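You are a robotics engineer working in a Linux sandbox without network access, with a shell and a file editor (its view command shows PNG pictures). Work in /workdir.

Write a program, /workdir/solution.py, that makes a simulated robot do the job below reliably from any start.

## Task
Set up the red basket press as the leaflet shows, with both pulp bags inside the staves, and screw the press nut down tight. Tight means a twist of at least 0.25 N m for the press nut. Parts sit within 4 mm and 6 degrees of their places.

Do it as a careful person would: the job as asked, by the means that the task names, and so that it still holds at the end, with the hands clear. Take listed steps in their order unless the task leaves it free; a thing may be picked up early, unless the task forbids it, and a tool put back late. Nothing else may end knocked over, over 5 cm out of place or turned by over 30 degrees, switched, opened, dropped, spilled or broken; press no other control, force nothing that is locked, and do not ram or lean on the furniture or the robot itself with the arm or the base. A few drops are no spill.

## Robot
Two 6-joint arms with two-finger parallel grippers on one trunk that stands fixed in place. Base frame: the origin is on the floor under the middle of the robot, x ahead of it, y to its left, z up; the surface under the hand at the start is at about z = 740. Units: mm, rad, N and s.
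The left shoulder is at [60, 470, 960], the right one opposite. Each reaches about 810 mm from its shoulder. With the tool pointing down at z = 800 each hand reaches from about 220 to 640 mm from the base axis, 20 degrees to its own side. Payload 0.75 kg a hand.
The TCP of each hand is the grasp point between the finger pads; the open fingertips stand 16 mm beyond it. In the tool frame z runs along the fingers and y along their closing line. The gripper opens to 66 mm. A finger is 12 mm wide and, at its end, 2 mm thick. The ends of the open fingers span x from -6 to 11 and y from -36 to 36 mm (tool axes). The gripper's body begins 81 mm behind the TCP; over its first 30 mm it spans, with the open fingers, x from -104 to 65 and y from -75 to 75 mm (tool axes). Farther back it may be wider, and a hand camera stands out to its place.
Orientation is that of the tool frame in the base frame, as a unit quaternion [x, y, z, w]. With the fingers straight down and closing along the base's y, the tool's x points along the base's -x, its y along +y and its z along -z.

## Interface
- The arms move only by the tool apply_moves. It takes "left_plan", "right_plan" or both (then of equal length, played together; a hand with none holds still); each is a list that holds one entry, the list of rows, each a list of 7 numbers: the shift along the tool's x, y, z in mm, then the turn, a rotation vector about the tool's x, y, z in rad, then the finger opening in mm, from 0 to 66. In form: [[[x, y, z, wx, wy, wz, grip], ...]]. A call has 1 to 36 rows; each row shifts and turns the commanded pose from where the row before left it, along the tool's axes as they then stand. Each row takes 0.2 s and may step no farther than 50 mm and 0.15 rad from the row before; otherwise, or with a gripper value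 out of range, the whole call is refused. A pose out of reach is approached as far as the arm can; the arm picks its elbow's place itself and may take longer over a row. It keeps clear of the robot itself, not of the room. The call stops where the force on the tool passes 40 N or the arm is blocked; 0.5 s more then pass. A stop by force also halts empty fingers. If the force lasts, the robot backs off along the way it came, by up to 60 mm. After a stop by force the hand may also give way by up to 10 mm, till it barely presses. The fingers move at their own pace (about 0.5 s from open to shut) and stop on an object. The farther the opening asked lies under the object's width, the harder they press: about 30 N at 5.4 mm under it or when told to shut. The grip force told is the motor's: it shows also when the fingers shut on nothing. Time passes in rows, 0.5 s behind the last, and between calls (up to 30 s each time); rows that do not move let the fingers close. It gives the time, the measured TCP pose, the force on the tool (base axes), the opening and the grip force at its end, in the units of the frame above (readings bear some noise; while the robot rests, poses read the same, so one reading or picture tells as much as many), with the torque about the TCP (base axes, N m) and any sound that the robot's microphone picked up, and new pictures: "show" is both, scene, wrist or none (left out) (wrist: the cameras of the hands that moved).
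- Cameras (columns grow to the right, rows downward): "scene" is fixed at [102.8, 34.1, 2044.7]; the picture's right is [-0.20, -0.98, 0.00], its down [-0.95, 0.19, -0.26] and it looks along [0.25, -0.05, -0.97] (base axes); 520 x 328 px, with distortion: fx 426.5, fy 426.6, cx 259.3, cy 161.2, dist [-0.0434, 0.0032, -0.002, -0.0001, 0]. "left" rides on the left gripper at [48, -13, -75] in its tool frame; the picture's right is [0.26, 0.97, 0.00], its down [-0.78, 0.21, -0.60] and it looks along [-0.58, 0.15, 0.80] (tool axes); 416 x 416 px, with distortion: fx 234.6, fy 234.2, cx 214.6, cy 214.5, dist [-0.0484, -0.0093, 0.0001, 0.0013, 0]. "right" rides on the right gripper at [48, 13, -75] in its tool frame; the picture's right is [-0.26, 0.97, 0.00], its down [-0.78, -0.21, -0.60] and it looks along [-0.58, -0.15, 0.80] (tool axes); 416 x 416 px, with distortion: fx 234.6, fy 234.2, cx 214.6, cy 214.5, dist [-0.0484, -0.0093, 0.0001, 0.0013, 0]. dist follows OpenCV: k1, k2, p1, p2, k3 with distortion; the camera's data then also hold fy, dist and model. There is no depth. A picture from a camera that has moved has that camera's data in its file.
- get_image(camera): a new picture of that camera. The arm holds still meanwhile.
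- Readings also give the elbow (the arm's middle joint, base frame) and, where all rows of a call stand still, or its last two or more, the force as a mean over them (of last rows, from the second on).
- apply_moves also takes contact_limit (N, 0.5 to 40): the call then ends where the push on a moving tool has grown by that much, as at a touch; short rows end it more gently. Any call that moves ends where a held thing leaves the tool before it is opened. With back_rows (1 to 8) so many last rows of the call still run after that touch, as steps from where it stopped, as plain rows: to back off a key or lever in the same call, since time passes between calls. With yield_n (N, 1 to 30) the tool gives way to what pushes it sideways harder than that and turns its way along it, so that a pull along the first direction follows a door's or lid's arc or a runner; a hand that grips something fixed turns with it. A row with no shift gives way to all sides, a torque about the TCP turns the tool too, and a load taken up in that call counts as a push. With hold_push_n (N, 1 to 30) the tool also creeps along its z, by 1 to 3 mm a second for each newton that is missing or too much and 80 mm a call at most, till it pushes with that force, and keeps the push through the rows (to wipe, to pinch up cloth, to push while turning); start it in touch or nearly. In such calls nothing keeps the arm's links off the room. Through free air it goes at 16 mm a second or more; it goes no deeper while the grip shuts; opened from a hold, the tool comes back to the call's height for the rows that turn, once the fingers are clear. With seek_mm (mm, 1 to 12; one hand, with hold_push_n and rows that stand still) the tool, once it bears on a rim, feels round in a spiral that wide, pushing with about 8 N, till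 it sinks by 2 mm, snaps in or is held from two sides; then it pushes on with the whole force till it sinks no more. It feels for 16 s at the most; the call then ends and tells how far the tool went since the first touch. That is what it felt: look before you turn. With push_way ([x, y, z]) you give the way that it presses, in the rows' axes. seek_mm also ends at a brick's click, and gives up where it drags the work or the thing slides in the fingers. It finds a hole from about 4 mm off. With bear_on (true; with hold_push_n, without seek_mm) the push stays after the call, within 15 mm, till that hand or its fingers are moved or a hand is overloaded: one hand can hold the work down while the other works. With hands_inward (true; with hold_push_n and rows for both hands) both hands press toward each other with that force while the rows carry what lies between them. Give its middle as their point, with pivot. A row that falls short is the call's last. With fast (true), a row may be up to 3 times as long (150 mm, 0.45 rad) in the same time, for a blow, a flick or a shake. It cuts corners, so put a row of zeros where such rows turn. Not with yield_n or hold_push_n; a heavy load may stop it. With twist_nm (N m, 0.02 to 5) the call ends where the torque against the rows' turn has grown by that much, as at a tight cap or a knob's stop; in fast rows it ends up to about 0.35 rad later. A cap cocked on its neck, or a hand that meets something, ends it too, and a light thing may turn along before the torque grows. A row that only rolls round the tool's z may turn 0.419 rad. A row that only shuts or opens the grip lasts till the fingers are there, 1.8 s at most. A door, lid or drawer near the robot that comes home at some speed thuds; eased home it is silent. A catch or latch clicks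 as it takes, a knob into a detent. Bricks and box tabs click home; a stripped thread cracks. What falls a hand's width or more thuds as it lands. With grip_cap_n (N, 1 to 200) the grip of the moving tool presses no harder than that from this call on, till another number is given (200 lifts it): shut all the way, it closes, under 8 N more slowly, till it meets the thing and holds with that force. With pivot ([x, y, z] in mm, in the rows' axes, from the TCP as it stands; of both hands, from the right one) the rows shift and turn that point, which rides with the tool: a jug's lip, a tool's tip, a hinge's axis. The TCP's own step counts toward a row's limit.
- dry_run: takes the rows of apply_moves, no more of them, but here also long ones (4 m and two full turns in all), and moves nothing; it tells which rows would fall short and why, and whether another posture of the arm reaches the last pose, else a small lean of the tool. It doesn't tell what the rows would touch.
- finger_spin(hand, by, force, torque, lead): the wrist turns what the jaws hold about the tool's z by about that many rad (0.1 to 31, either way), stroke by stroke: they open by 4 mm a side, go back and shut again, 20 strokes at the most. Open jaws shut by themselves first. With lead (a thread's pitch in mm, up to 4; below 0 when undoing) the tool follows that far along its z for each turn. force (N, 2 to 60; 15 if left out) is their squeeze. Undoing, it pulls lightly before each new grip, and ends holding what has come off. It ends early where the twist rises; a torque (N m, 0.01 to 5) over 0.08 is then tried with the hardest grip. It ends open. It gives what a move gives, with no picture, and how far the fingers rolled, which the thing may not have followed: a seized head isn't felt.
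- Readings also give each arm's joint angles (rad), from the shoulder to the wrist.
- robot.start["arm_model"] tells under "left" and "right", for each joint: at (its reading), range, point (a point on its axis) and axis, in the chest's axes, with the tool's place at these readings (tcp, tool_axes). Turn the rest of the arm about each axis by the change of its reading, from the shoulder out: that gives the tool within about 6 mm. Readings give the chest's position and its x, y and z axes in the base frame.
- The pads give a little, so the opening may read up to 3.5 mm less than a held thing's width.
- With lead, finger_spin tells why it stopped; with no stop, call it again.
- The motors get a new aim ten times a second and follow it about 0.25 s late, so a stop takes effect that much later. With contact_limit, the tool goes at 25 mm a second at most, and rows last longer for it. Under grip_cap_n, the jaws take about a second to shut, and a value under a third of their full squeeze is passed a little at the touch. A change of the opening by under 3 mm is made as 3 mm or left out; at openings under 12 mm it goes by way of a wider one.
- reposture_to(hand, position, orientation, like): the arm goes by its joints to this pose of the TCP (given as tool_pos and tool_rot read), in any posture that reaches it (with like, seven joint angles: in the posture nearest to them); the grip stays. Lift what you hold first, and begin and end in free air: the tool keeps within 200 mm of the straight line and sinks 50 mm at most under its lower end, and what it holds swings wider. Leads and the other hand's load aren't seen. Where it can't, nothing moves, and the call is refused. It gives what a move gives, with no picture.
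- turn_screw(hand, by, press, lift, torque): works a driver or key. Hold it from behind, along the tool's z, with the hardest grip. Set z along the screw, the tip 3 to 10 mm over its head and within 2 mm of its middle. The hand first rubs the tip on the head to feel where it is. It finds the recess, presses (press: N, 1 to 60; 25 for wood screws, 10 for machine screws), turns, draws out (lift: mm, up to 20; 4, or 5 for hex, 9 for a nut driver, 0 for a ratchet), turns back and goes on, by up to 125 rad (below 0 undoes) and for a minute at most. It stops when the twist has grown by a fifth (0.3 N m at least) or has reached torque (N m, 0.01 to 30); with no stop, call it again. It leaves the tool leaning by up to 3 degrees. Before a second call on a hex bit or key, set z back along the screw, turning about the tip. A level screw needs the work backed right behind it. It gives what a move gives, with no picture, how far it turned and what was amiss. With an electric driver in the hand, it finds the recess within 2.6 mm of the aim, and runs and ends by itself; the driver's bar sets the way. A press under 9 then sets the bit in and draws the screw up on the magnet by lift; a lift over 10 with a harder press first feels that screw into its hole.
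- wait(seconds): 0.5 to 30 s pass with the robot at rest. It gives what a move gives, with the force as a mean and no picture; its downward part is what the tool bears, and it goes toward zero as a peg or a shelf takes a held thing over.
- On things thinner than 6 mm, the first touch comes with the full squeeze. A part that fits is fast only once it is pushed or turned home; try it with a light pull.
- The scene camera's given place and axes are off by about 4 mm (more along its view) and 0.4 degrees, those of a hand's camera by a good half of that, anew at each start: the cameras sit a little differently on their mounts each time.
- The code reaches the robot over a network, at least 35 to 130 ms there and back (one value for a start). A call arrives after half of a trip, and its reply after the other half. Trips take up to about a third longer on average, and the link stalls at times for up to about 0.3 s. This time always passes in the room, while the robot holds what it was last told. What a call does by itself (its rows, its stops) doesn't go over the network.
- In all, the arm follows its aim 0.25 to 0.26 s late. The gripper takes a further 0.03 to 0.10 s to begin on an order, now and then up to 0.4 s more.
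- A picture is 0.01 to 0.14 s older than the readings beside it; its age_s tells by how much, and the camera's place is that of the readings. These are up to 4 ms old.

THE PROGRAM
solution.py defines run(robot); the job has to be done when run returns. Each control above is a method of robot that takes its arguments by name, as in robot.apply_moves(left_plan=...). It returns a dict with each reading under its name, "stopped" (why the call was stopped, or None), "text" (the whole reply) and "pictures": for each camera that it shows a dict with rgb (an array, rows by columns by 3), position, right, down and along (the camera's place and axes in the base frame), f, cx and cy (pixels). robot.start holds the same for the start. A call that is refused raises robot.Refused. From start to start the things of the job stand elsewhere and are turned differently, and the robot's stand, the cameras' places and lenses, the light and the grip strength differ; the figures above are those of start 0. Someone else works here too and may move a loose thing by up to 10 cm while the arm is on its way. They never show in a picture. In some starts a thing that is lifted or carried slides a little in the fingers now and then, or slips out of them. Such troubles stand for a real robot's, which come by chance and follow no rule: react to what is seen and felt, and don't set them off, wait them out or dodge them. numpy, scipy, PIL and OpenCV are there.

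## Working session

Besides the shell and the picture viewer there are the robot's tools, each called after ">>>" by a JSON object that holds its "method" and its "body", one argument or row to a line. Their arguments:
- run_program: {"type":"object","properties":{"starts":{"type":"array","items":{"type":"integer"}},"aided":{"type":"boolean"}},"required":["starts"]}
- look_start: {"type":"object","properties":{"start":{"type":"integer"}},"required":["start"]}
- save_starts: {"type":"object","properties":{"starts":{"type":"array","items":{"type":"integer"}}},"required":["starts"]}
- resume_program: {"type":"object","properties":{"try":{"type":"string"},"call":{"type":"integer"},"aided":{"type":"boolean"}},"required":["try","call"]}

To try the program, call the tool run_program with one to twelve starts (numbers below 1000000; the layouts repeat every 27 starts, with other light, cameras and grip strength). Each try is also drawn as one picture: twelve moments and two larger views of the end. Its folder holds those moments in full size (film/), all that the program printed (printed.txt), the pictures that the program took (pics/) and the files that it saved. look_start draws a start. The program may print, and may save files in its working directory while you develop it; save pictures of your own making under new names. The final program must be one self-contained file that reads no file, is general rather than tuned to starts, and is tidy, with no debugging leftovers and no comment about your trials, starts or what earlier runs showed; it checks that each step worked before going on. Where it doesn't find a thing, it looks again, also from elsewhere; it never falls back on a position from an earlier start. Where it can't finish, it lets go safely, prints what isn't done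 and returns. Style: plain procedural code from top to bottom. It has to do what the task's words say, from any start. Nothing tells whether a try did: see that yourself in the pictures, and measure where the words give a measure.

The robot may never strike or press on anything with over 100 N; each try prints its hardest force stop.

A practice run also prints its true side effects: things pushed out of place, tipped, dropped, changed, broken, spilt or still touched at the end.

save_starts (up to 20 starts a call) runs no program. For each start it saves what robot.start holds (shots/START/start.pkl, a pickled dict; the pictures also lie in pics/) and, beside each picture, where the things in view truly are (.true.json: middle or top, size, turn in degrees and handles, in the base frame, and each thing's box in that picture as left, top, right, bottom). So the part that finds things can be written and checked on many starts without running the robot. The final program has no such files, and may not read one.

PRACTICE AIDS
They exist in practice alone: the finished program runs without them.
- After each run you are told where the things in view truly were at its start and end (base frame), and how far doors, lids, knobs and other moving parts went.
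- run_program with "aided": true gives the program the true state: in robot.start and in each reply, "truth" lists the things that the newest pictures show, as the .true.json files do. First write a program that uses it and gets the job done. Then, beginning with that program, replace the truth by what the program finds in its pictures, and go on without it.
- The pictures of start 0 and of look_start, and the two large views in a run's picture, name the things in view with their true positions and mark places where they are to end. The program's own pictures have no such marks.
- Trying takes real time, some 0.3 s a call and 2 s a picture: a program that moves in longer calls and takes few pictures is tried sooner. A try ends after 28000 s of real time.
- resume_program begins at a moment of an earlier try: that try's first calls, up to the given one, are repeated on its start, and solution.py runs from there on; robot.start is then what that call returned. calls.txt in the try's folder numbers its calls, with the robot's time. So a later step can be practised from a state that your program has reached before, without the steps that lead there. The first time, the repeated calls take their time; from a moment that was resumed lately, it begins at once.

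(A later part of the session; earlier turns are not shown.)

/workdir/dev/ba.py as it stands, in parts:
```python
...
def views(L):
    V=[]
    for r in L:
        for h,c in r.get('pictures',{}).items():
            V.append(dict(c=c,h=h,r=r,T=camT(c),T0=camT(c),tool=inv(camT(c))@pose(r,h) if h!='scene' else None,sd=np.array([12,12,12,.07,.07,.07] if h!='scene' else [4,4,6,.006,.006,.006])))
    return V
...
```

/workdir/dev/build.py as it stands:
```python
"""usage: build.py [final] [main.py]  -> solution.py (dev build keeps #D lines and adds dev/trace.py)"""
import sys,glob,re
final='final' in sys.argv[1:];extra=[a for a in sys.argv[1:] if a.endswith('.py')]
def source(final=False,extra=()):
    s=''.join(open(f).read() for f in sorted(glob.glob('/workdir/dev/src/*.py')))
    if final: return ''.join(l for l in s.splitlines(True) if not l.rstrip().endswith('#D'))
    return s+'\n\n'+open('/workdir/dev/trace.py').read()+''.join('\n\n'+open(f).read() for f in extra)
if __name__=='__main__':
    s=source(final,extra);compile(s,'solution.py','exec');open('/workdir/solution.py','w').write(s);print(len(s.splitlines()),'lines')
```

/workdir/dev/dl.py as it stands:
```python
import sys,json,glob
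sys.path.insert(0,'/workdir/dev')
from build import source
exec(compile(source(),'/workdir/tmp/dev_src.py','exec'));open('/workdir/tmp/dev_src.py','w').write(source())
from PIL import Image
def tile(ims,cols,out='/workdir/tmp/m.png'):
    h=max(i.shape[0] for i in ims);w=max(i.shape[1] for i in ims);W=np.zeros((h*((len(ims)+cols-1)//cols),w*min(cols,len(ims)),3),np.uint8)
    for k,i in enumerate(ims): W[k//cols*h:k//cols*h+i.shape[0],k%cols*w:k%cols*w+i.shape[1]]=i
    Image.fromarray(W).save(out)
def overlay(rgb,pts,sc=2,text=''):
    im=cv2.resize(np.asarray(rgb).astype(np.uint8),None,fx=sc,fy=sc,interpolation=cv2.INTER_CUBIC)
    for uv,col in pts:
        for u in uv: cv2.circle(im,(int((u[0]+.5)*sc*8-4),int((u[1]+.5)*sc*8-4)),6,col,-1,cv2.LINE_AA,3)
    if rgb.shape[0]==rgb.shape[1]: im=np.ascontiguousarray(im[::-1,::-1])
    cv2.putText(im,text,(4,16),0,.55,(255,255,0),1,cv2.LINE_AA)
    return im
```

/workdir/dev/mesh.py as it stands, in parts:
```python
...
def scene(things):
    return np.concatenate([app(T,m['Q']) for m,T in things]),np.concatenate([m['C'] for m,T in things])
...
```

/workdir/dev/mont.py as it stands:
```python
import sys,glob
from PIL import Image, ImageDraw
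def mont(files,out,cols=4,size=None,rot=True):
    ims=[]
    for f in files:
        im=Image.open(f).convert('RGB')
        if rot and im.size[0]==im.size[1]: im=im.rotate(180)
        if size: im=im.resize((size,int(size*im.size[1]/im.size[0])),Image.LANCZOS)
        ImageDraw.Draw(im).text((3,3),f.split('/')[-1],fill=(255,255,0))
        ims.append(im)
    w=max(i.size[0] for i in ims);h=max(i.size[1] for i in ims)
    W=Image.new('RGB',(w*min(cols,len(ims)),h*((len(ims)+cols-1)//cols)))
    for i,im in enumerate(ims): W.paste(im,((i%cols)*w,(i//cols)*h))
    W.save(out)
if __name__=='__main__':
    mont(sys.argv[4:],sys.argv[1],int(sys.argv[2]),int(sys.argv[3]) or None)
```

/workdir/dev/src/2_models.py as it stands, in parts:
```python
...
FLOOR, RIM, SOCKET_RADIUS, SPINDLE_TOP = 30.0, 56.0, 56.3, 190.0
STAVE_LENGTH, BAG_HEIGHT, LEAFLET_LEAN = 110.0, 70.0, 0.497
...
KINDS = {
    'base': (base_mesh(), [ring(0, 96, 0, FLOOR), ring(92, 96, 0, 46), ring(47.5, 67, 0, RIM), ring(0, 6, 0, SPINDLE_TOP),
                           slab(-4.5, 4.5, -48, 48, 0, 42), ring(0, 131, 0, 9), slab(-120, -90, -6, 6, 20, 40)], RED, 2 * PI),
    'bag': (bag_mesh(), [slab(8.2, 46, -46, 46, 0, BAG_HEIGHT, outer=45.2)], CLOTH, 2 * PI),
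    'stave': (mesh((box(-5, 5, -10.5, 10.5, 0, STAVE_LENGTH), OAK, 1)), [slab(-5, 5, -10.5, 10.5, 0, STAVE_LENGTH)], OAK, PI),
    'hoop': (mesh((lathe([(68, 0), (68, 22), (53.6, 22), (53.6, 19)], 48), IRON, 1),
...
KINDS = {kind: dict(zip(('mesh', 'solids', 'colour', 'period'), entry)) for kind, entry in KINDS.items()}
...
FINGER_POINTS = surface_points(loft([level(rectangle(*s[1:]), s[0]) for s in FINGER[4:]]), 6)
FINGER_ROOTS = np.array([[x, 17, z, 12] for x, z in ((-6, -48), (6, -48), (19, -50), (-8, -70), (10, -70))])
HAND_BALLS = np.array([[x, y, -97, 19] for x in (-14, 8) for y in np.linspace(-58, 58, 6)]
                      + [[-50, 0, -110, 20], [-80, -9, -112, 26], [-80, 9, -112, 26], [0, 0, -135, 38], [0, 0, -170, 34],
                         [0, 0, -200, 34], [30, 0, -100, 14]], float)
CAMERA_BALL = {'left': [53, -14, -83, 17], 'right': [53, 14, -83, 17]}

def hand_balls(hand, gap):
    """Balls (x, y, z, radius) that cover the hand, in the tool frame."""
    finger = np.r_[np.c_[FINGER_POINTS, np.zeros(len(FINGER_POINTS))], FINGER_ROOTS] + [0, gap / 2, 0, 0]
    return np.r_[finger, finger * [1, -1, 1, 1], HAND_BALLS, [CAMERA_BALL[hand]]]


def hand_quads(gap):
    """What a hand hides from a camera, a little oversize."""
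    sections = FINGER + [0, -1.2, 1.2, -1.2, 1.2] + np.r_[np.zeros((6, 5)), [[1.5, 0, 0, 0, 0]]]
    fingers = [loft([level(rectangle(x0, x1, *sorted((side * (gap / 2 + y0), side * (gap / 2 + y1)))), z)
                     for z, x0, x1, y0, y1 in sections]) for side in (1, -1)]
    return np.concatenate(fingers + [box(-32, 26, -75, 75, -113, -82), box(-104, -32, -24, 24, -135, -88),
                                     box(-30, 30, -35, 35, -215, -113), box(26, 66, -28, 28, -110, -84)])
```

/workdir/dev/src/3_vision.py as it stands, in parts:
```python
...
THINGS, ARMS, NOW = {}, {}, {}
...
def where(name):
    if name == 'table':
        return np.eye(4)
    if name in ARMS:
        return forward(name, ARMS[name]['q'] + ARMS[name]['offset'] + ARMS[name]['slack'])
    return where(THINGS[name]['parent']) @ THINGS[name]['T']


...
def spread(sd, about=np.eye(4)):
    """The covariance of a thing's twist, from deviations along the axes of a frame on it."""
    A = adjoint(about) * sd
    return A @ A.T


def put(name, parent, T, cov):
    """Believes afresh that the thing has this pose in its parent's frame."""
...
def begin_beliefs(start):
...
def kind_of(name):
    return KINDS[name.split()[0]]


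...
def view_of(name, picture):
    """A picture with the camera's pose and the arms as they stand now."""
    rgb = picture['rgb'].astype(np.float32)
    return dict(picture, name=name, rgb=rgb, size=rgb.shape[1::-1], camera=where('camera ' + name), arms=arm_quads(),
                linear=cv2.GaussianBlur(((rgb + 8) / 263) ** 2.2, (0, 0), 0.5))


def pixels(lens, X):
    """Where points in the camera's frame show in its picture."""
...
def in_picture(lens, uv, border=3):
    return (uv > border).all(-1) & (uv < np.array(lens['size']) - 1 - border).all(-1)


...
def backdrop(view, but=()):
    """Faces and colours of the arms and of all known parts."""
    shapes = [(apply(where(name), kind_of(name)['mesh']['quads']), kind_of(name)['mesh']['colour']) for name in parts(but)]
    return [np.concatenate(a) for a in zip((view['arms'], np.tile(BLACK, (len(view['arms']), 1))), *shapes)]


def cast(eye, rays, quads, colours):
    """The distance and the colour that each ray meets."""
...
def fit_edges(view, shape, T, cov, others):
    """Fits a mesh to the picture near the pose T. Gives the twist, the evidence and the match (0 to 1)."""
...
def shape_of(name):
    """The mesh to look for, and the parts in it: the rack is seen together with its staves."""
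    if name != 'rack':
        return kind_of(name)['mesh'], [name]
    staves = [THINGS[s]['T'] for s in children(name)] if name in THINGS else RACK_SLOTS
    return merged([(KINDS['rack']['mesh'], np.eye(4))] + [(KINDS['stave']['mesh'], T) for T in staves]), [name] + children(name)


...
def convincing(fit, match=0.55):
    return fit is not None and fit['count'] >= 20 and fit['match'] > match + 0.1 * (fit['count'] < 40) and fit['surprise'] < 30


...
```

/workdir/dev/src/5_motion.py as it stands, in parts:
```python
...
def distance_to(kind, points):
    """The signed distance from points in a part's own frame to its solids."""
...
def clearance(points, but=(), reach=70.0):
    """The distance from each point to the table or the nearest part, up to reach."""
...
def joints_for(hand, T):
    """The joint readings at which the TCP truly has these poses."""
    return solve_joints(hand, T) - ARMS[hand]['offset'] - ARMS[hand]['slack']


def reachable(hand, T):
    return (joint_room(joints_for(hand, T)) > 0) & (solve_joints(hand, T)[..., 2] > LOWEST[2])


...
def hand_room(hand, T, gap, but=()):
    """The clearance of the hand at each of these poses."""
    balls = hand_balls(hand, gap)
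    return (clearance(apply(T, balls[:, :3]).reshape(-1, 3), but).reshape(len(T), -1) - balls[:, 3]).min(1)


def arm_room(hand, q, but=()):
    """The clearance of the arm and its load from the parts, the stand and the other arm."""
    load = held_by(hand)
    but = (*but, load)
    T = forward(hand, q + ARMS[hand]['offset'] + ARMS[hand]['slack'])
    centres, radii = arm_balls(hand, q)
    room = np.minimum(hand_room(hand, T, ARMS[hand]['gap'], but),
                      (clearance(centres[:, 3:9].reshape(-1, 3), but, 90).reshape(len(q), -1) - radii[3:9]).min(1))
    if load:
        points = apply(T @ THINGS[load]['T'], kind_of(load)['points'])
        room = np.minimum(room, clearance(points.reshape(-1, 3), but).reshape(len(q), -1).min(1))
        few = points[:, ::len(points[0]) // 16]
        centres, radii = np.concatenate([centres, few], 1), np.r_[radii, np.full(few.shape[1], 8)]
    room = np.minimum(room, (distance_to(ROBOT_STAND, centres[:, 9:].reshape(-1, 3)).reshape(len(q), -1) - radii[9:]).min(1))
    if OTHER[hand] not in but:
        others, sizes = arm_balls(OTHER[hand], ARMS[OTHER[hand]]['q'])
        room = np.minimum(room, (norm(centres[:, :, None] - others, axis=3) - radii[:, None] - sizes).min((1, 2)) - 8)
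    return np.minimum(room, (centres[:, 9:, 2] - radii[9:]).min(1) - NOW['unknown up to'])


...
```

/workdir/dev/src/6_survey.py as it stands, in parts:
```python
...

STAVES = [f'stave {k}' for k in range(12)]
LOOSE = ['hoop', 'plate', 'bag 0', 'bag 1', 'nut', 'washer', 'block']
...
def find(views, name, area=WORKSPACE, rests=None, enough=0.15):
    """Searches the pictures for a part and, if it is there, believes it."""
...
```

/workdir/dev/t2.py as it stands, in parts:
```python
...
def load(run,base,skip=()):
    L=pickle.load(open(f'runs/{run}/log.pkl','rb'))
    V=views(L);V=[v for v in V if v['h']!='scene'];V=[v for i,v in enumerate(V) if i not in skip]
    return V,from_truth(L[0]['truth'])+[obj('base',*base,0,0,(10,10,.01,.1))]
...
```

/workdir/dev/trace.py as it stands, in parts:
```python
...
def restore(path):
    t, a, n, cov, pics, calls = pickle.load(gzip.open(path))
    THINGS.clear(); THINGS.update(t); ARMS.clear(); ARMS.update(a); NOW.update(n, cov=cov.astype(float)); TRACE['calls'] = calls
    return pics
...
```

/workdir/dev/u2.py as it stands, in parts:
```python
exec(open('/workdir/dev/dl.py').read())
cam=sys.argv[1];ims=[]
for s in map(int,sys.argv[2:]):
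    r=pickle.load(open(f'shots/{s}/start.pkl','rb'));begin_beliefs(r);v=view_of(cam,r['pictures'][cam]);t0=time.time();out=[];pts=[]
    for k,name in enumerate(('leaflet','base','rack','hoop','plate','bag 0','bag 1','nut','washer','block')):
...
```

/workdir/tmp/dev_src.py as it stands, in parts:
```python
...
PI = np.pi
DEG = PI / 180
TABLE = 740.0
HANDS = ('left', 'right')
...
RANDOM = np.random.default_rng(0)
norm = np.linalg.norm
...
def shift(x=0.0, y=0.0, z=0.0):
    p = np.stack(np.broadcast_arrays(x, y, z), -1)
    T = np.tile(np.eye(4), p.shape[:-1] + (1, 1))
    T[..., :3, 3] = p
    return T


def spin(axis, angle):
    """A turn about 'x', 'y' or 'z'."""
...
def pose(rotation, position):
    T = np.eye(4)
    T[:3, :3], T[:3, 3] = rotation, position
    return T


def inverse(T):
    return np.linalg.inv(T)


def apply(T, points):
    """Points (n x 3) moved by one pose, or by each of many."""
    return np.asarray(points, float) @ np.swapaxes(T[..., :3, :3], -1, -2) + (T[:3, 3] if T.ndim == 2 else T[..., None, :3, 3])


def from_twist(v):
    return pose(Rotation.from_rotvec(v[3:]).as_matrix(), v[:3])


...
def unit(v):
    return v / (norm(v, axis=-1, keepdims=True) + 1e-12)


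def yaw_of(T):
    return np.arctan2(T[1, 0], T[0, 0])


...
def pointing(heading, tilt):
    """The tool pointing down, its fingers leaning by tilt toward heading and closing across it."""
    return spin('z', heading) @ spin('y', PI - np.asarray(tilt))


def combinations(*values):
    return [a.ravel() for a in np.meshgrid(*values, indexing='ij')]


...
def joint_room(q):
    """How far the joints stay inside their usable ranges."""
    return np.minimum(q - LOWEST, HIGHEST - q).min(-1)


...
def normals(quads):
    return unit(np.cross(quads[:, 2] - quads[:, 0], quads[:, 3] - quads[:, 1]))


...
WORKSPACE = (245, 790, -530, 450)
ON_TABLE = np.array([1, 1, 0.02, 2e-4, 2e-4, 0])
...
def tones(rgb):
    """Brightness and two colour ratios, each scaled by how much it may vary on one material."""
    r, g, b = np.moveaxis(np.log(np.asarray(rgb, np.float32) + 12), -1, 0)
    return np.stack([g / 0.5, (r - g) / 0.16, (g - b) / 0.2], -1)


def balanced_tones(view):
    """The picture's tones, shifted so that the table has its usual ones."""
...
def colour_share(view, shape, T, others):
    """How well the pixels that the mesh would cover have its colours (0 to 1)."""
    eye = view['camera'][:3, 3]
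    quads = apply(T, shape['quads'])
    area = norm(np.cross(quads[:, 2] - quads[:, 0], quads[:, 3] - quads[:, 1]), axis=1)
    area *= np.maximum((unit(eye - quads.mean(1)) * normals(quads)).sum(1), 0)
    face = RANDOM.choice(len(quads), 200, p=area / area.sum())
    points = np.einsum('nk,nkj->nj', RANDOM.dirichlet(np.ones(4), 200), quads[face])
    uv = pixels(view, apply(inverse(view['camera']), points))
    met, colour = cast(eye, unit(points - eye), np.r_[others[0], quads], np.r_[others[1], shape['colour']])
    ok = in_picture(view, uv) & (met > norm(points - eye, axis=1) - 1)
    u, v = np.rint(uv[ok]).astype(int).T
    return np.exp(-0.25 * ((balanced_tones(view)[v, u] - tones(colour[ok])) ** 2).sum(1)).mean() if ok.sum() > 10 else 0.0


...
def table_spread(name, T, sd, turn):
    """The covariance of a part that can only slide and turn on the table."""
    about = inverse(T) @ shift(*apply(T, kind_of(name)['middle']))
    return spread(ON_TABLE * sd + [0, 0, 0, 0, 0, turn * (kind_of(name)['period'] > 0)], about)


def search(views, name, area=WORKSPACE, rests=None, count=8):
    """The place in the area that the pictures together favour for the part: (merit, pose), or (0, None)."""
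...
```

```bash
cd /workdir
python - <<'E'
p='dev/src/2_models.py';s=open(p).read()
old=s[s.index("def hand_balls(hand, gap):"):s.index("def hand_quads(gap):")]
new='''def hand_balls(hand, gap):
    """Centres (in the tool frame, for one opening or many) and radii of balls that cover the hand."""
    finger = np.r_[np.c_[FINGER_POINTS, np.zeros(len(FINGER_POINTS))], FINGER_ROOTS]
    balls = np.r_[finger, finger * [1, -1, 1, 1], HAND_BALLS, [CAMERA_BALL[hand]]]
    side = np.r_[np.repeat([0.5, -0.5], len(finger)), np.zeros(len(HAND_BALLS) + 1)]
    return balls[:, :3] + np.multiply.outer(gap, side)[..., None] * [0, 1, 0], balls[:, 3]


'''
s=s.replace(old,new);open(p,'w').write(s)
p='dev/src/5_motion.py';s=open(p).read()
s=s.replace('''    balls = hand_balls(hand, gap)
    return (clearance(apply(T, balls[:, :3]).reshape(-1, 3), but).reshape(len(T), -1) - balls[:, 3]).min(1)
''','''    centres, radii = hand_balls(hand, gap)
    return (clearance(apply(T, centres).reshape(-1, 3), but).reshape(len(T), len(radii)) - radii).min(1)
''')
open(p,'w').write(s)
E
cat > dev/src/7_grips.py <<'E'


# ---------------------------------------------------------------- grips

PAD = np.array([5.0, 0, 7])
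TILTS = np.arange(-40, 86, 5) * DEG


def grip_set(kind, x, y, z, heading, tilt, width, cost):
    """Tool poses in the part's frame that put the pads at these points, less those where the hand would meet the part."""
    x, y, z, heading, tilt, width, cost = np.broadcast_arrays(x, y, z, heading, tilt, width, cost)
    T = shift(x, y, z) @ pointing(heading, tilt) @ shift(*-PAD)
    fits = np.ones(len(T), bool)
    for hand in HANDS:
        centres, radii = hand_balls(hand, width + 3.0)
        fits &= (distance_to(KINDS[kind], apply(T, centres).reshape(-1, 3)).reshape(len(T), -1) - 1.2 * radii).min(1) > 0
    return dict(T=T[fits], width=width[fits], cost=cost[fits])


def some(grips, which):
    return {key: value[which] for key, value in grips.items()}


def stave_grips():
    narrow, tilt, depth = combinations([0, 1], TILTS, [6, 10, 15, 22, 30, 45, 55])
    cost = 3 * narrow + 2 * np.abs(tilt) + 0.6 * np.maximum(14 - depth, 0)
    return grip_set('stave', 0, 0, STAVE_LENGTH - depth, (1 - narrow) * PI / 2, tilt, 10.0 + 11 * narrow, cost)


def bag_grips():
    end, turned, tilt, offset, depth = combinations([1, -1], [0, 1], TILTS[8:-3], [14, 17, 20, 24], [10, 15])
    thickness = np.sqrt(45.2 ** 2 - (offset - 8 * np.sin(tilt) - 5 * np.cos(tilt)) ** 2) - 8.2
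    cost = 0.4 * (offset - 14) + 2 * tilt + 0.3 * (15 - depth) + 2 * turned
    return grip_set('bag', 8.2 + thickness / 2, end * offset, BAG_HEIGHT - depth, turned * PI - end * PI / 2,
                    tilt * (1 - 2 * turned), thickness, cost)


GRIPS = {'stave': stave_grips(), 'bag': bag_grips()}


def variants(name, T):
    """The poses that look the same as T."""
    return T @ spin('z', np.arange(0, 2 * PI - 0.01, kind_of(name)['period'] or PI / 12))


def strain(q):
    """A toll for a nearly straight elbow or wrist and for joints near their ends."""
    return 12 * np.maximum(0.85 - q[..., 2], 0) + 8 * np.maximum(0.5 - q[..., 4], 0) + 10 * np.maximum(0.15 - joint_room(q), 0)


def hold_costs(hand, poses, grips, slack, heights, but):
    """For each grip, the least cost of holding the part on a vertical way above one of the poses, and that pose."""
    T = shift(z=np.array(heights, float))[:, None, None] @ poses[:, None] @ grips['T']
    cost = np.where(reachable(hand, T).all(0), strain(joints_for(hand, T)).max(0), np.inf)
    i, j = np.nonzero(cost < np.inf)
    room = np.full(len(i), np.inf)
    for level_poses, extra in [(T[0], slack), (T[0], 0)] + [(higher, slack) for higher in T[1:]]:
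        k = room > 1.5
        room[k] = np.minimum(room[k], hand_room(hand, level_poses[i[k], j[k]], np.minimum(grips['width'][j[k]] + extra, 66), but))
    cost[i, j] += np.where(room > 1.5, 0.25 * np.maximum(7 - room, 0) ** 2, np.inf)
    return cost.min(0), poses[cost.argmin(0)]
E
cat > dev/u3.py <<'E'
exec(open('/workdir/dev/dl.py').read())
def layout(s,bx,by):
    r=pickle.load(open(f'shots/{s}/start.pkl','rb'));begin_beliefs(r);NOW['unknown up to']=0
    put('base','table',shift(bx,by,TABLE),spread(ON_TABLE))
    put('leaflet','table',shift(bx+165,by-60,TABLE),spread(ON_TABLE))
    for k in (0,1): put(f'bag {k}','base',spin('z',k*PI)@shift(z=FLOOR),spread(ON_TABLE))
SOCKETS=spin('z',np.arange(12)*PI/6)@shift(SOCKET_RADIUS,0,FLOOR)
if __name__=='__main__':
  G=GRIPS['stave'];print(len(G['T']),len(GRIPS['bag']['T']))
  for bx,by in ((470,-150),(470,-50),(470,100),(520,-100),(520,50),(570,0),(570,-100)):
    layout(1,bx,by);t0=time.time()
    for k in range(12): put(f'stave {k}','base',SOCKETS[k],spread(ON_TABLE))
    left=list(range(12));out=[]
    while left:
        opts=[]
        for k in left:
            for h in HANDS:
                c,P=hold_costs(h,variants('stave',where(f'stave {k}')),G,6,[8,22,45],[f'stave {k}']);c=c+G['cost']
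                opts.append((c.min()+(3 if h=='right' else 0),k,h,c.argmin()))
        c,k,h,g=min(opts);left.remove(k);THINGS[f'stave {k}']['lost']=True
        T=G['T'][g];out.append('%d%s%s t%d d%d c%.0f'%(k,h[0].upper(),'n' if G['width'][g]>15 else '',round(np.arccos(-T[2,2])/DEG*-np.sign(T[2,0]+1e-9)),round(110-apply(T,PAD)[2]),c))
    print((bx,by),'%.1fs'%(time.time()-t0),' | '.join(out[::-1]))
E
export OMP_NUM_THREADS=1 OPENBLAS_NUM_THREADS=1; python dev/u3.py
```

```text
364 480
(470, -150) 27.1s 1L t55 d15 c4 | 0R t-5 d15 c3 | 2L t55 d22 c2 | 3R t-5 d15 c3 | 11R t0 d15 c3 | 10R t0 d15 c3 | 9R t0 d15 c3 | 8R t0 d15 c3 | 7R t0 d15 c3 | 6L t60 d15 c2 | 4R t0 d15 c3 | 5R t-5 d15 c3
(470, -50) 20.2s 11R t-15 d15 c4 | 0L t65 d15 c3 | 1L t35 d22 c1 | 2L t-25 d15 c1 | 3L t30 d15 c1 | 4R t-15 d15 c4 | 10R t10 d15 c3 | 5R t10 d15 c3 | 6R t0 d22 c3 | 7R t0 d15 c3 | 8R t0 d15 c3 | 9R t-5 d15 c3
(470, 100) 21.6s 11Ln t25 d15 c4 | 10L t55 d30 c3 | 0L t-20 d15 c1 | 9L t-15 d15 c1 | 8L t5 d22 c0 | 1L t-5 d15 c0 | 7L t0 d15 c0 | 6L t0 d15 c0 | 2L t0 d15 c0 | 3L t0 d15 c0 | 4L t0 d15 c0 | 5L t-5 d15 c0
(520, -100) 13.8s 0R t-40 d30 c4 | 1L t60 d15 c3 | 2L t50 d22 c2 | 3L t70 d15 c4 | 11R t-20 d15 c4 | 4R t15 d22 c4 | 10R t10 d22 c3 | 5R t10 d15 c3 | 9R t-5 d15 c3 | 6R t0 d15 c3 | 7R t0 d15 c3 | 8R t-5 d15 c3
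(520, 50) 14.7s 11R t50 d15 c5 | 10R t40 d15 c4 | 0L t60 d15 c2 | 9L t50 d15 c2 | 5L t-15 d30 c1 | 4L t-10 d15 c1 | 1L t-25 d22 c1 | 2L t20 d15 c1 | 3L t-10 d15 c1 | 8L t25 d30 c1 | 7L t20 d15 c1 | 6L t-10 d15 c1
(570, 0) 7.7s 0L t-40 d6 cinf | 11R t55 d15 c5 | 1L t55 d15 c2 | 2L t40 d15 c1 | 3L t40 d15 c1 | 4R t50 d15 c5 | 5R t40 d15 c4 | 6R t45 d15 c5 | 10R t40 d15 c4 | 9R t40 d15 c4 | 8L t45 d15 c3 | 7L t-35 d6 c6
(570, -100) 9.0s 1Rn t35 d15 c9 | 0L t-40 d6 cinf | 11R t35 d15 c4 | 10R t25 d15 c4 | 9R t-15 d15 c4 | 8R t-15 d22 c4 | 7L t60 d15 c5 | 2L t80 d15 c4 | 3R t45 d15 c5 | 4R t25 d22 c4 | 5R t-15 d22 c4 | 6R t-10 d15 c5
```

```bash
cd /workdir && cat > dev/u4.py <<'E'
exec(open('/workdir/dev/dl.py').read())
L={}
for s in range(27):
    r=pickle.load(open(f'shots/{s}/start.pkl','rb'));begin_beliefs(r);v=view_of('scene',r['pictures']['scene'])
    tr=json.load(open(glob.glob(f'shots/{s}/pics/*scene.true.json')[0]))
    tr=tr if isinstance(tr,list) else tr.get('things',tr)
    if s==0: print(tr[0],tr[-1])
    m,T=search([v],'base',(420,620,-220,170));m2,T2=search([v],'leaflet',(550,950,-400,300));m3,T3=search([v],'rack')
    L[s]=(T,T2,T3,tr)
    print(s,'%.2f'%m,T[:2,3].round(),'leaf',T2[:2,3].round(),round(yaw_of(T2)/DEG),'rack',T3[:2,3].round(),round(yaw_of(T3)/DEG))
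pickle.dump(L,open('tmp/layouts.pkl','wb'))
E
export OMP_NUM_THREADS=1 OPENBLAS_NUM_THREADS=1; python dev/u4.py
```

```text
{'name': 'oak stave', 'centre': [411.0, 277.0, 803.0], 'size': [21.0, 10.0, 110.0], 'yaw': -94.0, 'tilt': 0, 'foot_top_z': [748.0, 858.0], 'box': [147, 178, 162, 188]} {'name': 'pressing plate', 'centre': [393.0, -203.0, 765.0], 'size': [90.0, 90.0, 50.0], 'yaw': 99.0, 'tilt': 0, 'foot_top_z': [740.0, 790.0], 'box': [306, 149, 327, 160]}
0 0.23 [481. -42.] leaf [ 682. -156.] -1 rack [519. 229.] -4
1 0.20 [ 504. -112.] leaf [ 680. -209.] 1 rack [407. 134.] -4
2 0.14 [519.  48.] leaf [690. -50.] -7 rack [542. 271.] -3
3 0.20 [474.   6.] leaf [ 678. -120.] -4 rack [570. 267.] 22
4 0.21 [476. -42.] leaf [ 696. -152.] 1 rack [456. 196.] 20
5 0.16 [464. -43.] leaf [ 647. -187.] 0 rack [408. 224.] -5
6 0.22 [523. -52.] leaf [686. -50.] 0 rack [508. 214.] -5
7 0.14 [469. -56.] leaf [ 654. -146.] 2 rack [439. 212.] -10
8 0.21 [472.   3.] leaf [640. -32.] -4 rack [531. 282.] 4Traceback (most recent call last):
  File "/workdir/dev/u4.py", line 10, in <module>
    print(s,'%.2f'%m,T[:2,3].round(),'leaf',T2[:2,3].round(),round(yaw_of(T2)/DEG),'rack',T3[:2,3].round(),round(yaw_of(T3)/DEG))
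                     ~^^^^^^
TypeError: 'NoneType' object is not subscriptable
```

```bash
cd /workdir && cat > dev/u5.py <<'E'
exec(open('/workdir/dev/dl.py').read())
import collections
ST=collections.defaultdict(list)
def stats(view,name,T):
    shape,members=shape_of(name);others=backdrop(view,members+['stand'])
    eye = view['camera'][:3, 3];quads = apply(T, shape['quads'])
    area = norm(np.cross(quads[:, 2] - quads[:, 0], quads[:, 3] - quads[:, 1]), axis=1)
    area *= np.maximum((unit(eye - quads.mean(1)) * normals(quads)).sum(1), 0)
    face = RANDOM.choice(len(quads), 1500, p=area / area.sum())
    points = np.einsum('nk,nkj->nj', RANDOM.dirichlet(np.ones(4), 1500), quads[face])
    uv = pixels(view, apply(inverse(view['camera']), points))
    met, colour = cast(eye, unit(points - eye), np.r_[others[0], quads], np.r_[others[1], shape['colour']])
    ok = in_picture(view, uv) & (met > norm(points - eye, axis=1) - 1)
    u, v = np.rint(uv[ok]).astype(int).T
    t=balanced_tones(view)[v,u];up=normals(quads)[face[ok],2]>.7
    for c in np.unique(shape['colour'],axis=0):
        for U in (1,0):
            k=(shape['colour'][face[ok]]==c).all(1)&(up==U)
            if k.sum()>40: ST[(name.split()[0],tuple(c.astype(int).tolist()),U,view['name']=='scene')].append(np.r_[np.median(t[k]-tones(colour[ok][k]),0),np.median(t[k],0),t[k].std(0)])
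def untone(t):
    g=t[0]*.5;return (np.exp([g+t[1]*.16,g,g-t[2]*.2])-12).round()
for s in list(range(0,9))+[10,11,12]:
    r=pickle.load(open(f'shots/{s}/start.pkl','rb'));begin_beliefs(r);v=view_of('scene',r['pictures']['scene'])
    for name in ('leaflet','base','rack','hoop','plate','bag 0','bag 1','washer','block','nut'):
        m,T=search([v],name,(550,950,-400,300) if name=='leaflet' else WORKSPACE)
        if m>.14: stats(v,name,T);find([v],name,(T[0,3]-50,T[0,3]+50,T[1,3]-50,T[1,3]+50)) if name!='leaflet' else put(name,'table',T,spread(ON_TABLE))
restore('runs/009_start1/ck/end0025.gz')
for w in pickle.load(open('runs/009_start1/views.pkl','rb'))[1:]:
    v=dict(view_of(w['name'],w),camera=w['camera'],arms=w['arms'])
    for name in ('base','rack','hoop','plate','bag 0','bag 1','nut','washer','block'):
        f=fit_edges(v,shape_of(name)[0],where(name),table_spread(name,where(name),3,.05),backdrop(v,shape_of(name)[1]))
        if convincing(f): stats(v,name,where(name)@from_twist(f['twist']))
for k in sorted(ST):
    a=np.array(ST[k]);print(k,len(a),'off',np.median(a[:,:3],0).round(1),'sd',a[:,:3].std(0).round(1),'within',np.median(a[:,6:],0).round(1),'rgb',untone(np.median(a[:,3:6],0)))
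E
export OMP_NUM_THREADS=1 OPENBLAS_NUM_THREADS=1; time python dev/u5.py; python dev/mont.py tmp/m.png 3 416 runs/009_start1/pics/0{14_left,21_right,24_right,26_right,29_right,31_right}.png
```

```text
('bag', (225, 205, 160), 0, False) 3 off [ 0.5  0.2 -0.1] sd [0.2 0.2 0.5] within [0.2 0.1 0.2] rgb [207. 181. 145.]
('bag', (225, 205, 160), 0, True) 10 off [ 0.3  0.2 -0.3] sd [0.5 0.5 0.6] within [0.3 0.2 0.3] rgb [179. 159. 134.]
('bag', (225, 205, 160), 1, False) 3 off [0.4 0.2 0.1] sd [0.  0.  0.1] within [0.6 0.5 0.3] rgb [287. 253. 195.]
('bag', (225, 205, 160), 1, True) 10 off [ 0.   0.2 -0. ] sd [0.1 0.1 0.2] within [0.1 0.1 0.1] rgb [238. 209. 165.]
('base', (45, 15, 10), 0, False) 2 off [ 0.4  2.  -0.4] sd [0.3 0.3 0.1] within [1.3 1.7 0.3] rgb [59. 15. 13.]
('base', (45, 15, 10), 0, True) 9 off [ 0.3  2.7 -0.6] sd [1.  1.4 0.2] within [1.4 2.4 0.3] rgb [64. 14. 13.]
('base', (150, 75, 72), 1, False) 3 off [-0.6  0.2  0.1] sd [0.5 1.  0.3] within [0.8 1.5 0.5] rgb [114.  54.  50.]
('base', (150, 75, 72), 1, True) 10 off [-0.5 -0.5  0.1] sd [0.4 0.5 0.3] within [0.6 1.1 0.3] rgb [106.  56.  52.]
('base', (185, 72, 62), 0, False) 3 off [-1.6  3.1  1. ] sd [0.4 0.6 0.5] within [0.9 1.9 1.2] rgb [86. 14.  7.]
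('base', (185, 72, 62), 0, True) 10 off [-1.1  1.3  0.4] sd [0.4 1.  0.4] within [1.  2.1 0.8] rgb [82. 22. 16.]
('base', (185, 72, 62), 1, False) 3 off [ 0.6 -1.7 -0.3] sd [0.3 0.3 0.2] within [0.4 0.6 0.2] rgb [190. 101.  93.]
('base', (185, 72, 62), 1, True) 10 off [ 0.2 -2.2 -0.2] sd [0.2 0.3 0.2] within [0.6 0.9 0.3] rgb [139.  79.  71.]
('base', (235, 228, 222), 0, False) 2 off [0.2 0.4 0.2] sd [0.3 0.1 0. ] within [0.7 0.7 0.3] rgb [185. 169. 158.]
('block', (45, 15, 10), 1, False) 3 off [-0.4 -0.1  0.5] sd [0.1 0.2 0.4] within [0.8 0.9 0.6] rgb [35. 11.  5.]
('block', (45, 15, 10), 1, True) 9 off [-0.8  0.3  0.2] sd [0.6 0.9 0.6] within [1.2 1.2 0.7] rgb [28.  6.  2.]
('block', (125, 78, 58), 0, False) 4 off [-0.7  0.8  3.2] sd [0.2 0.2 1.1] within [0.6 0.5 1.1] rgb [65. 34.  7.]
('block', (125, 78, 58), 0, True) 9 off [-0.5  0.5  2.6] sd [0.4 0.4 0.6] within [0.5 0.4 1. ] rgb [67. 37. 11.]
('block', (125, 78, 58), 1, False) 4 off [ 0.8 -0.9 -0.3] sd [0.2 0.5 0.5] within [0.9 0.7 0.3] rgb [165. 121.  99.]
('block', (125, 78, 58), 1, True) 9 off [ 0.5 -0.8 -0.2] sd [0.1 0.2 0.3] within [1.  0.9 0.3] rgb [141. 102.  81.]
('hoop', (40, 38, 40), 0, False) 3 off [-0.6  2.   2.2] sd [0.3 1.  1.4] within [0.7 0.6 1.2] rgb [27. 15.  6.]
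('hoop', (75, 70, 72), 0, False) 3 off [-1.3  2.   1.4] sd [0.4 0.1 0.5] within [0.9 1.  1.2] rgb [31. 18. 11.]
('hoop', (75, 70, 72), 0, True) 8 off [-0.5  1.4  1.5] sd [0.7 0.5 0.4] within [0.7 0.6 0.9] rgb [47. 33. 22.]
('hoop', (75, 70, 72), 1, False) 4 off [0.4 0.  0.1] sd [0.2 0.2 0.2] within [0.2 0.2 0.2] rgb [97. 91. 91.]
('hoop', (75, 70, 72), 1, True) 9 off [0.1 0.1 0.3] sd [0.2 0.2 0.2] within [0.1 0.2 0.2] rgb [81. 75. 72.]
('leaflet', (235, 228, 222), 0, True) 12 off [0.3 0.3 0.3] sd [0.2 0.2 0.3] within [0.9 0.9 0.5] rgb [232. 215. 199.]
('nut', (45, 15, 10), 0, False) 2 off [ 0.2  3.4 -0.3] sd [0.6 0.4 0. ] within [1.1 1.7 0.5] rgb [66. 12. 10.]
('nut', (45, 15, 10), 0, True) 5 off [ 1.1  1.7 -0.3] sd [1.1 1.9 0.2] within [1.1 1.8 0.3] rgb [81. 25. 21.]
('nut', (165, 55, 45), 0, False) 2 off [ 0.7 -1.5  0.3] sd [0.  0.  0.1] within [0.6 1.  0.8] rgb [147.  66.  52.]
('nut', (165, 55, 45), 0, True) 5 off [ 0.4 -2.1  0.7] sd [0.1 0.2 0.2] within [0.5 0.9 0.7] rgb [122.  60.  41.]
('nut', (165, 55, 45), 1, False) 2 off [ 0.7 -1.7 -0.1] sd [0.1 0.4 0. ] within [0.3 0.7 0.4] rgb [176.  82.  69.]
('nut', (165, 55, 45), 1, True) 5 off [ 0.3 -1.9  0.3] sd [0.1 0.2 0.2] within [0.4 0.6 0.4] rgb [141.  66.  51.]
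('nut', (185, 72, 62), 0, False) 2 off [-0.7  1.6  1.2] sd [0.1 0.2 0.3] within [0.6 1.4 0.6] rgb [108.  29.  17.]
('nut', (185, 72, 62), 0, True) 5 off [-0.3 -0.2  1.7] sd [0.5 0.7 0.7] within [0.5 0.9 0.9] rgb [102.  40.  21.]
('nut', (185, 72, 62), 1, False) 2 off [ 0.5 -1.2 -0. ] sd [0.  0.1 0. ] within [0.1 0.3 0.2] rgb [194.  94.  82.]
('nut', (185, 72, 62), 1, True) 5 off [ 0.5 -1.7 -0.3] sd [0.2 0.3 0.1] within [0.2 0.3 0.2] rgb [181.  97.  89.]
('plate', (225, 175, 115), 0, False) 2 off [0.4 0.1 0.5] sd [0.2 0.2 0.3] within [0.4 0.3 0.6] rgb [190. 145.  87.]
('plate', (225, 175, 115), 0, True) 6 off [0.1 0.3 0.4] sd [0.3 0.3 0.6] within [0.5 0.4 0.7] rgb [165. 122.  74.]
('plate', (225, 175, 115), 1, False) 2 off [ 0.4 -0.1 -0.2] sd [0.  0.  0.1] within [0.2 0.1 0.2] rgb [266. 213. 147.]
('plate', (225, 175, 115), 1, True) 7 off [ 0.1 -0.1 -0.3] sd [0.2 0.2 0.3] within [0.2 0.2 0.2] rgb [230. 182. 128.]
('rack', (105, 62, 42), 0, False) 2 off [-0.5  0.9  2.7] sd [0.2 0.1 0.1] within [0.4 0.4 0.9] rgb [62. 29.  6.]
('rack', (105, 62, 42), 0, True) 11 off [-0.5  0.8  2.4] sd [0.3 0.3 0.5] within [0.5 0.6 1. ] rgb [61. 30.  7.]
('rack', (105, 62, 42), 1, False) 2 off [-0.4 -0.2  0.4] sd [0.3 0.3 0.9] within [0.4 0.4 0.8] rgb [80. 48. 28.]
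('rack', (105, 62, 42), 1, True) 12 off [-0.4 -0.1  0.6] sd [0.1 0.1 0.3] within [0.5 0.5 1.1] rgb [82. 48. 27.]
('rack', (205, 140, 60), 0, False) 2 off [-0.2  0.6  1.7] sd [0.2 0.  0.7] within [0.4 0.3 1.2] rgb [136.  83.  21.]
('rack', (205, 140, 60), 0, True) 12 off [-0.3  0.6  1.3] sd [0.2 0.3 0.9] within [0.4 0.3 1.2] rgb [132.  80.  23.]
('rack', (205, 140, 60), 1, False) 1 off [ 0.1  0.1 -0.9] sd [0. 0. 0.] within [0.2 0.2 0.4] rgb [217. 146.  78.]
('rack', (205, 140, 60), 1, True) 9 off [ 0.3 -0.3 -1.6] sd [0.1 0.1 0.2] within [0.3 0.2 0.4] rgb [225. 163. 102.]
('washer', (80, 50, 10), 0, False) 2 off [1.2 0.8 2.8] sd [0.7 0.7 0.6] within [0.6 0.5 1.5] rgb [120.  69.   7.]
('washer', (225, 165, 45), 0, False) 2 off [-0.3  0.9  1.1] sd [0.4 0.5 1.3] within [0.5 0.3 1.3] rgb [147.  92.  17.]
('washer', (225, 165, 45), 0, True) 2 off [-0.   0.3 -0.9] sd [0.4 0.3 0.4] within [0.5 0.3 0.8] rgb [156. 108.  37.]
('washer', (225, 165, 45), 1, False) 2 off [-0.   0.5  1.2] sd [0.5 0.5 2.2] within [0.1 0.1 0.8] rgb [245. 164.  33.]
('washer', (225, 165, 45), 1, True) 2 off [ 0.3 -0.  -1.7] sd [0.1 0.2 0. ] within [0.1 0.1 0.4] rgb [259. 191.  79.]
real	1m10.061s
user	1m9.093s
sys	0m0.571s
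```

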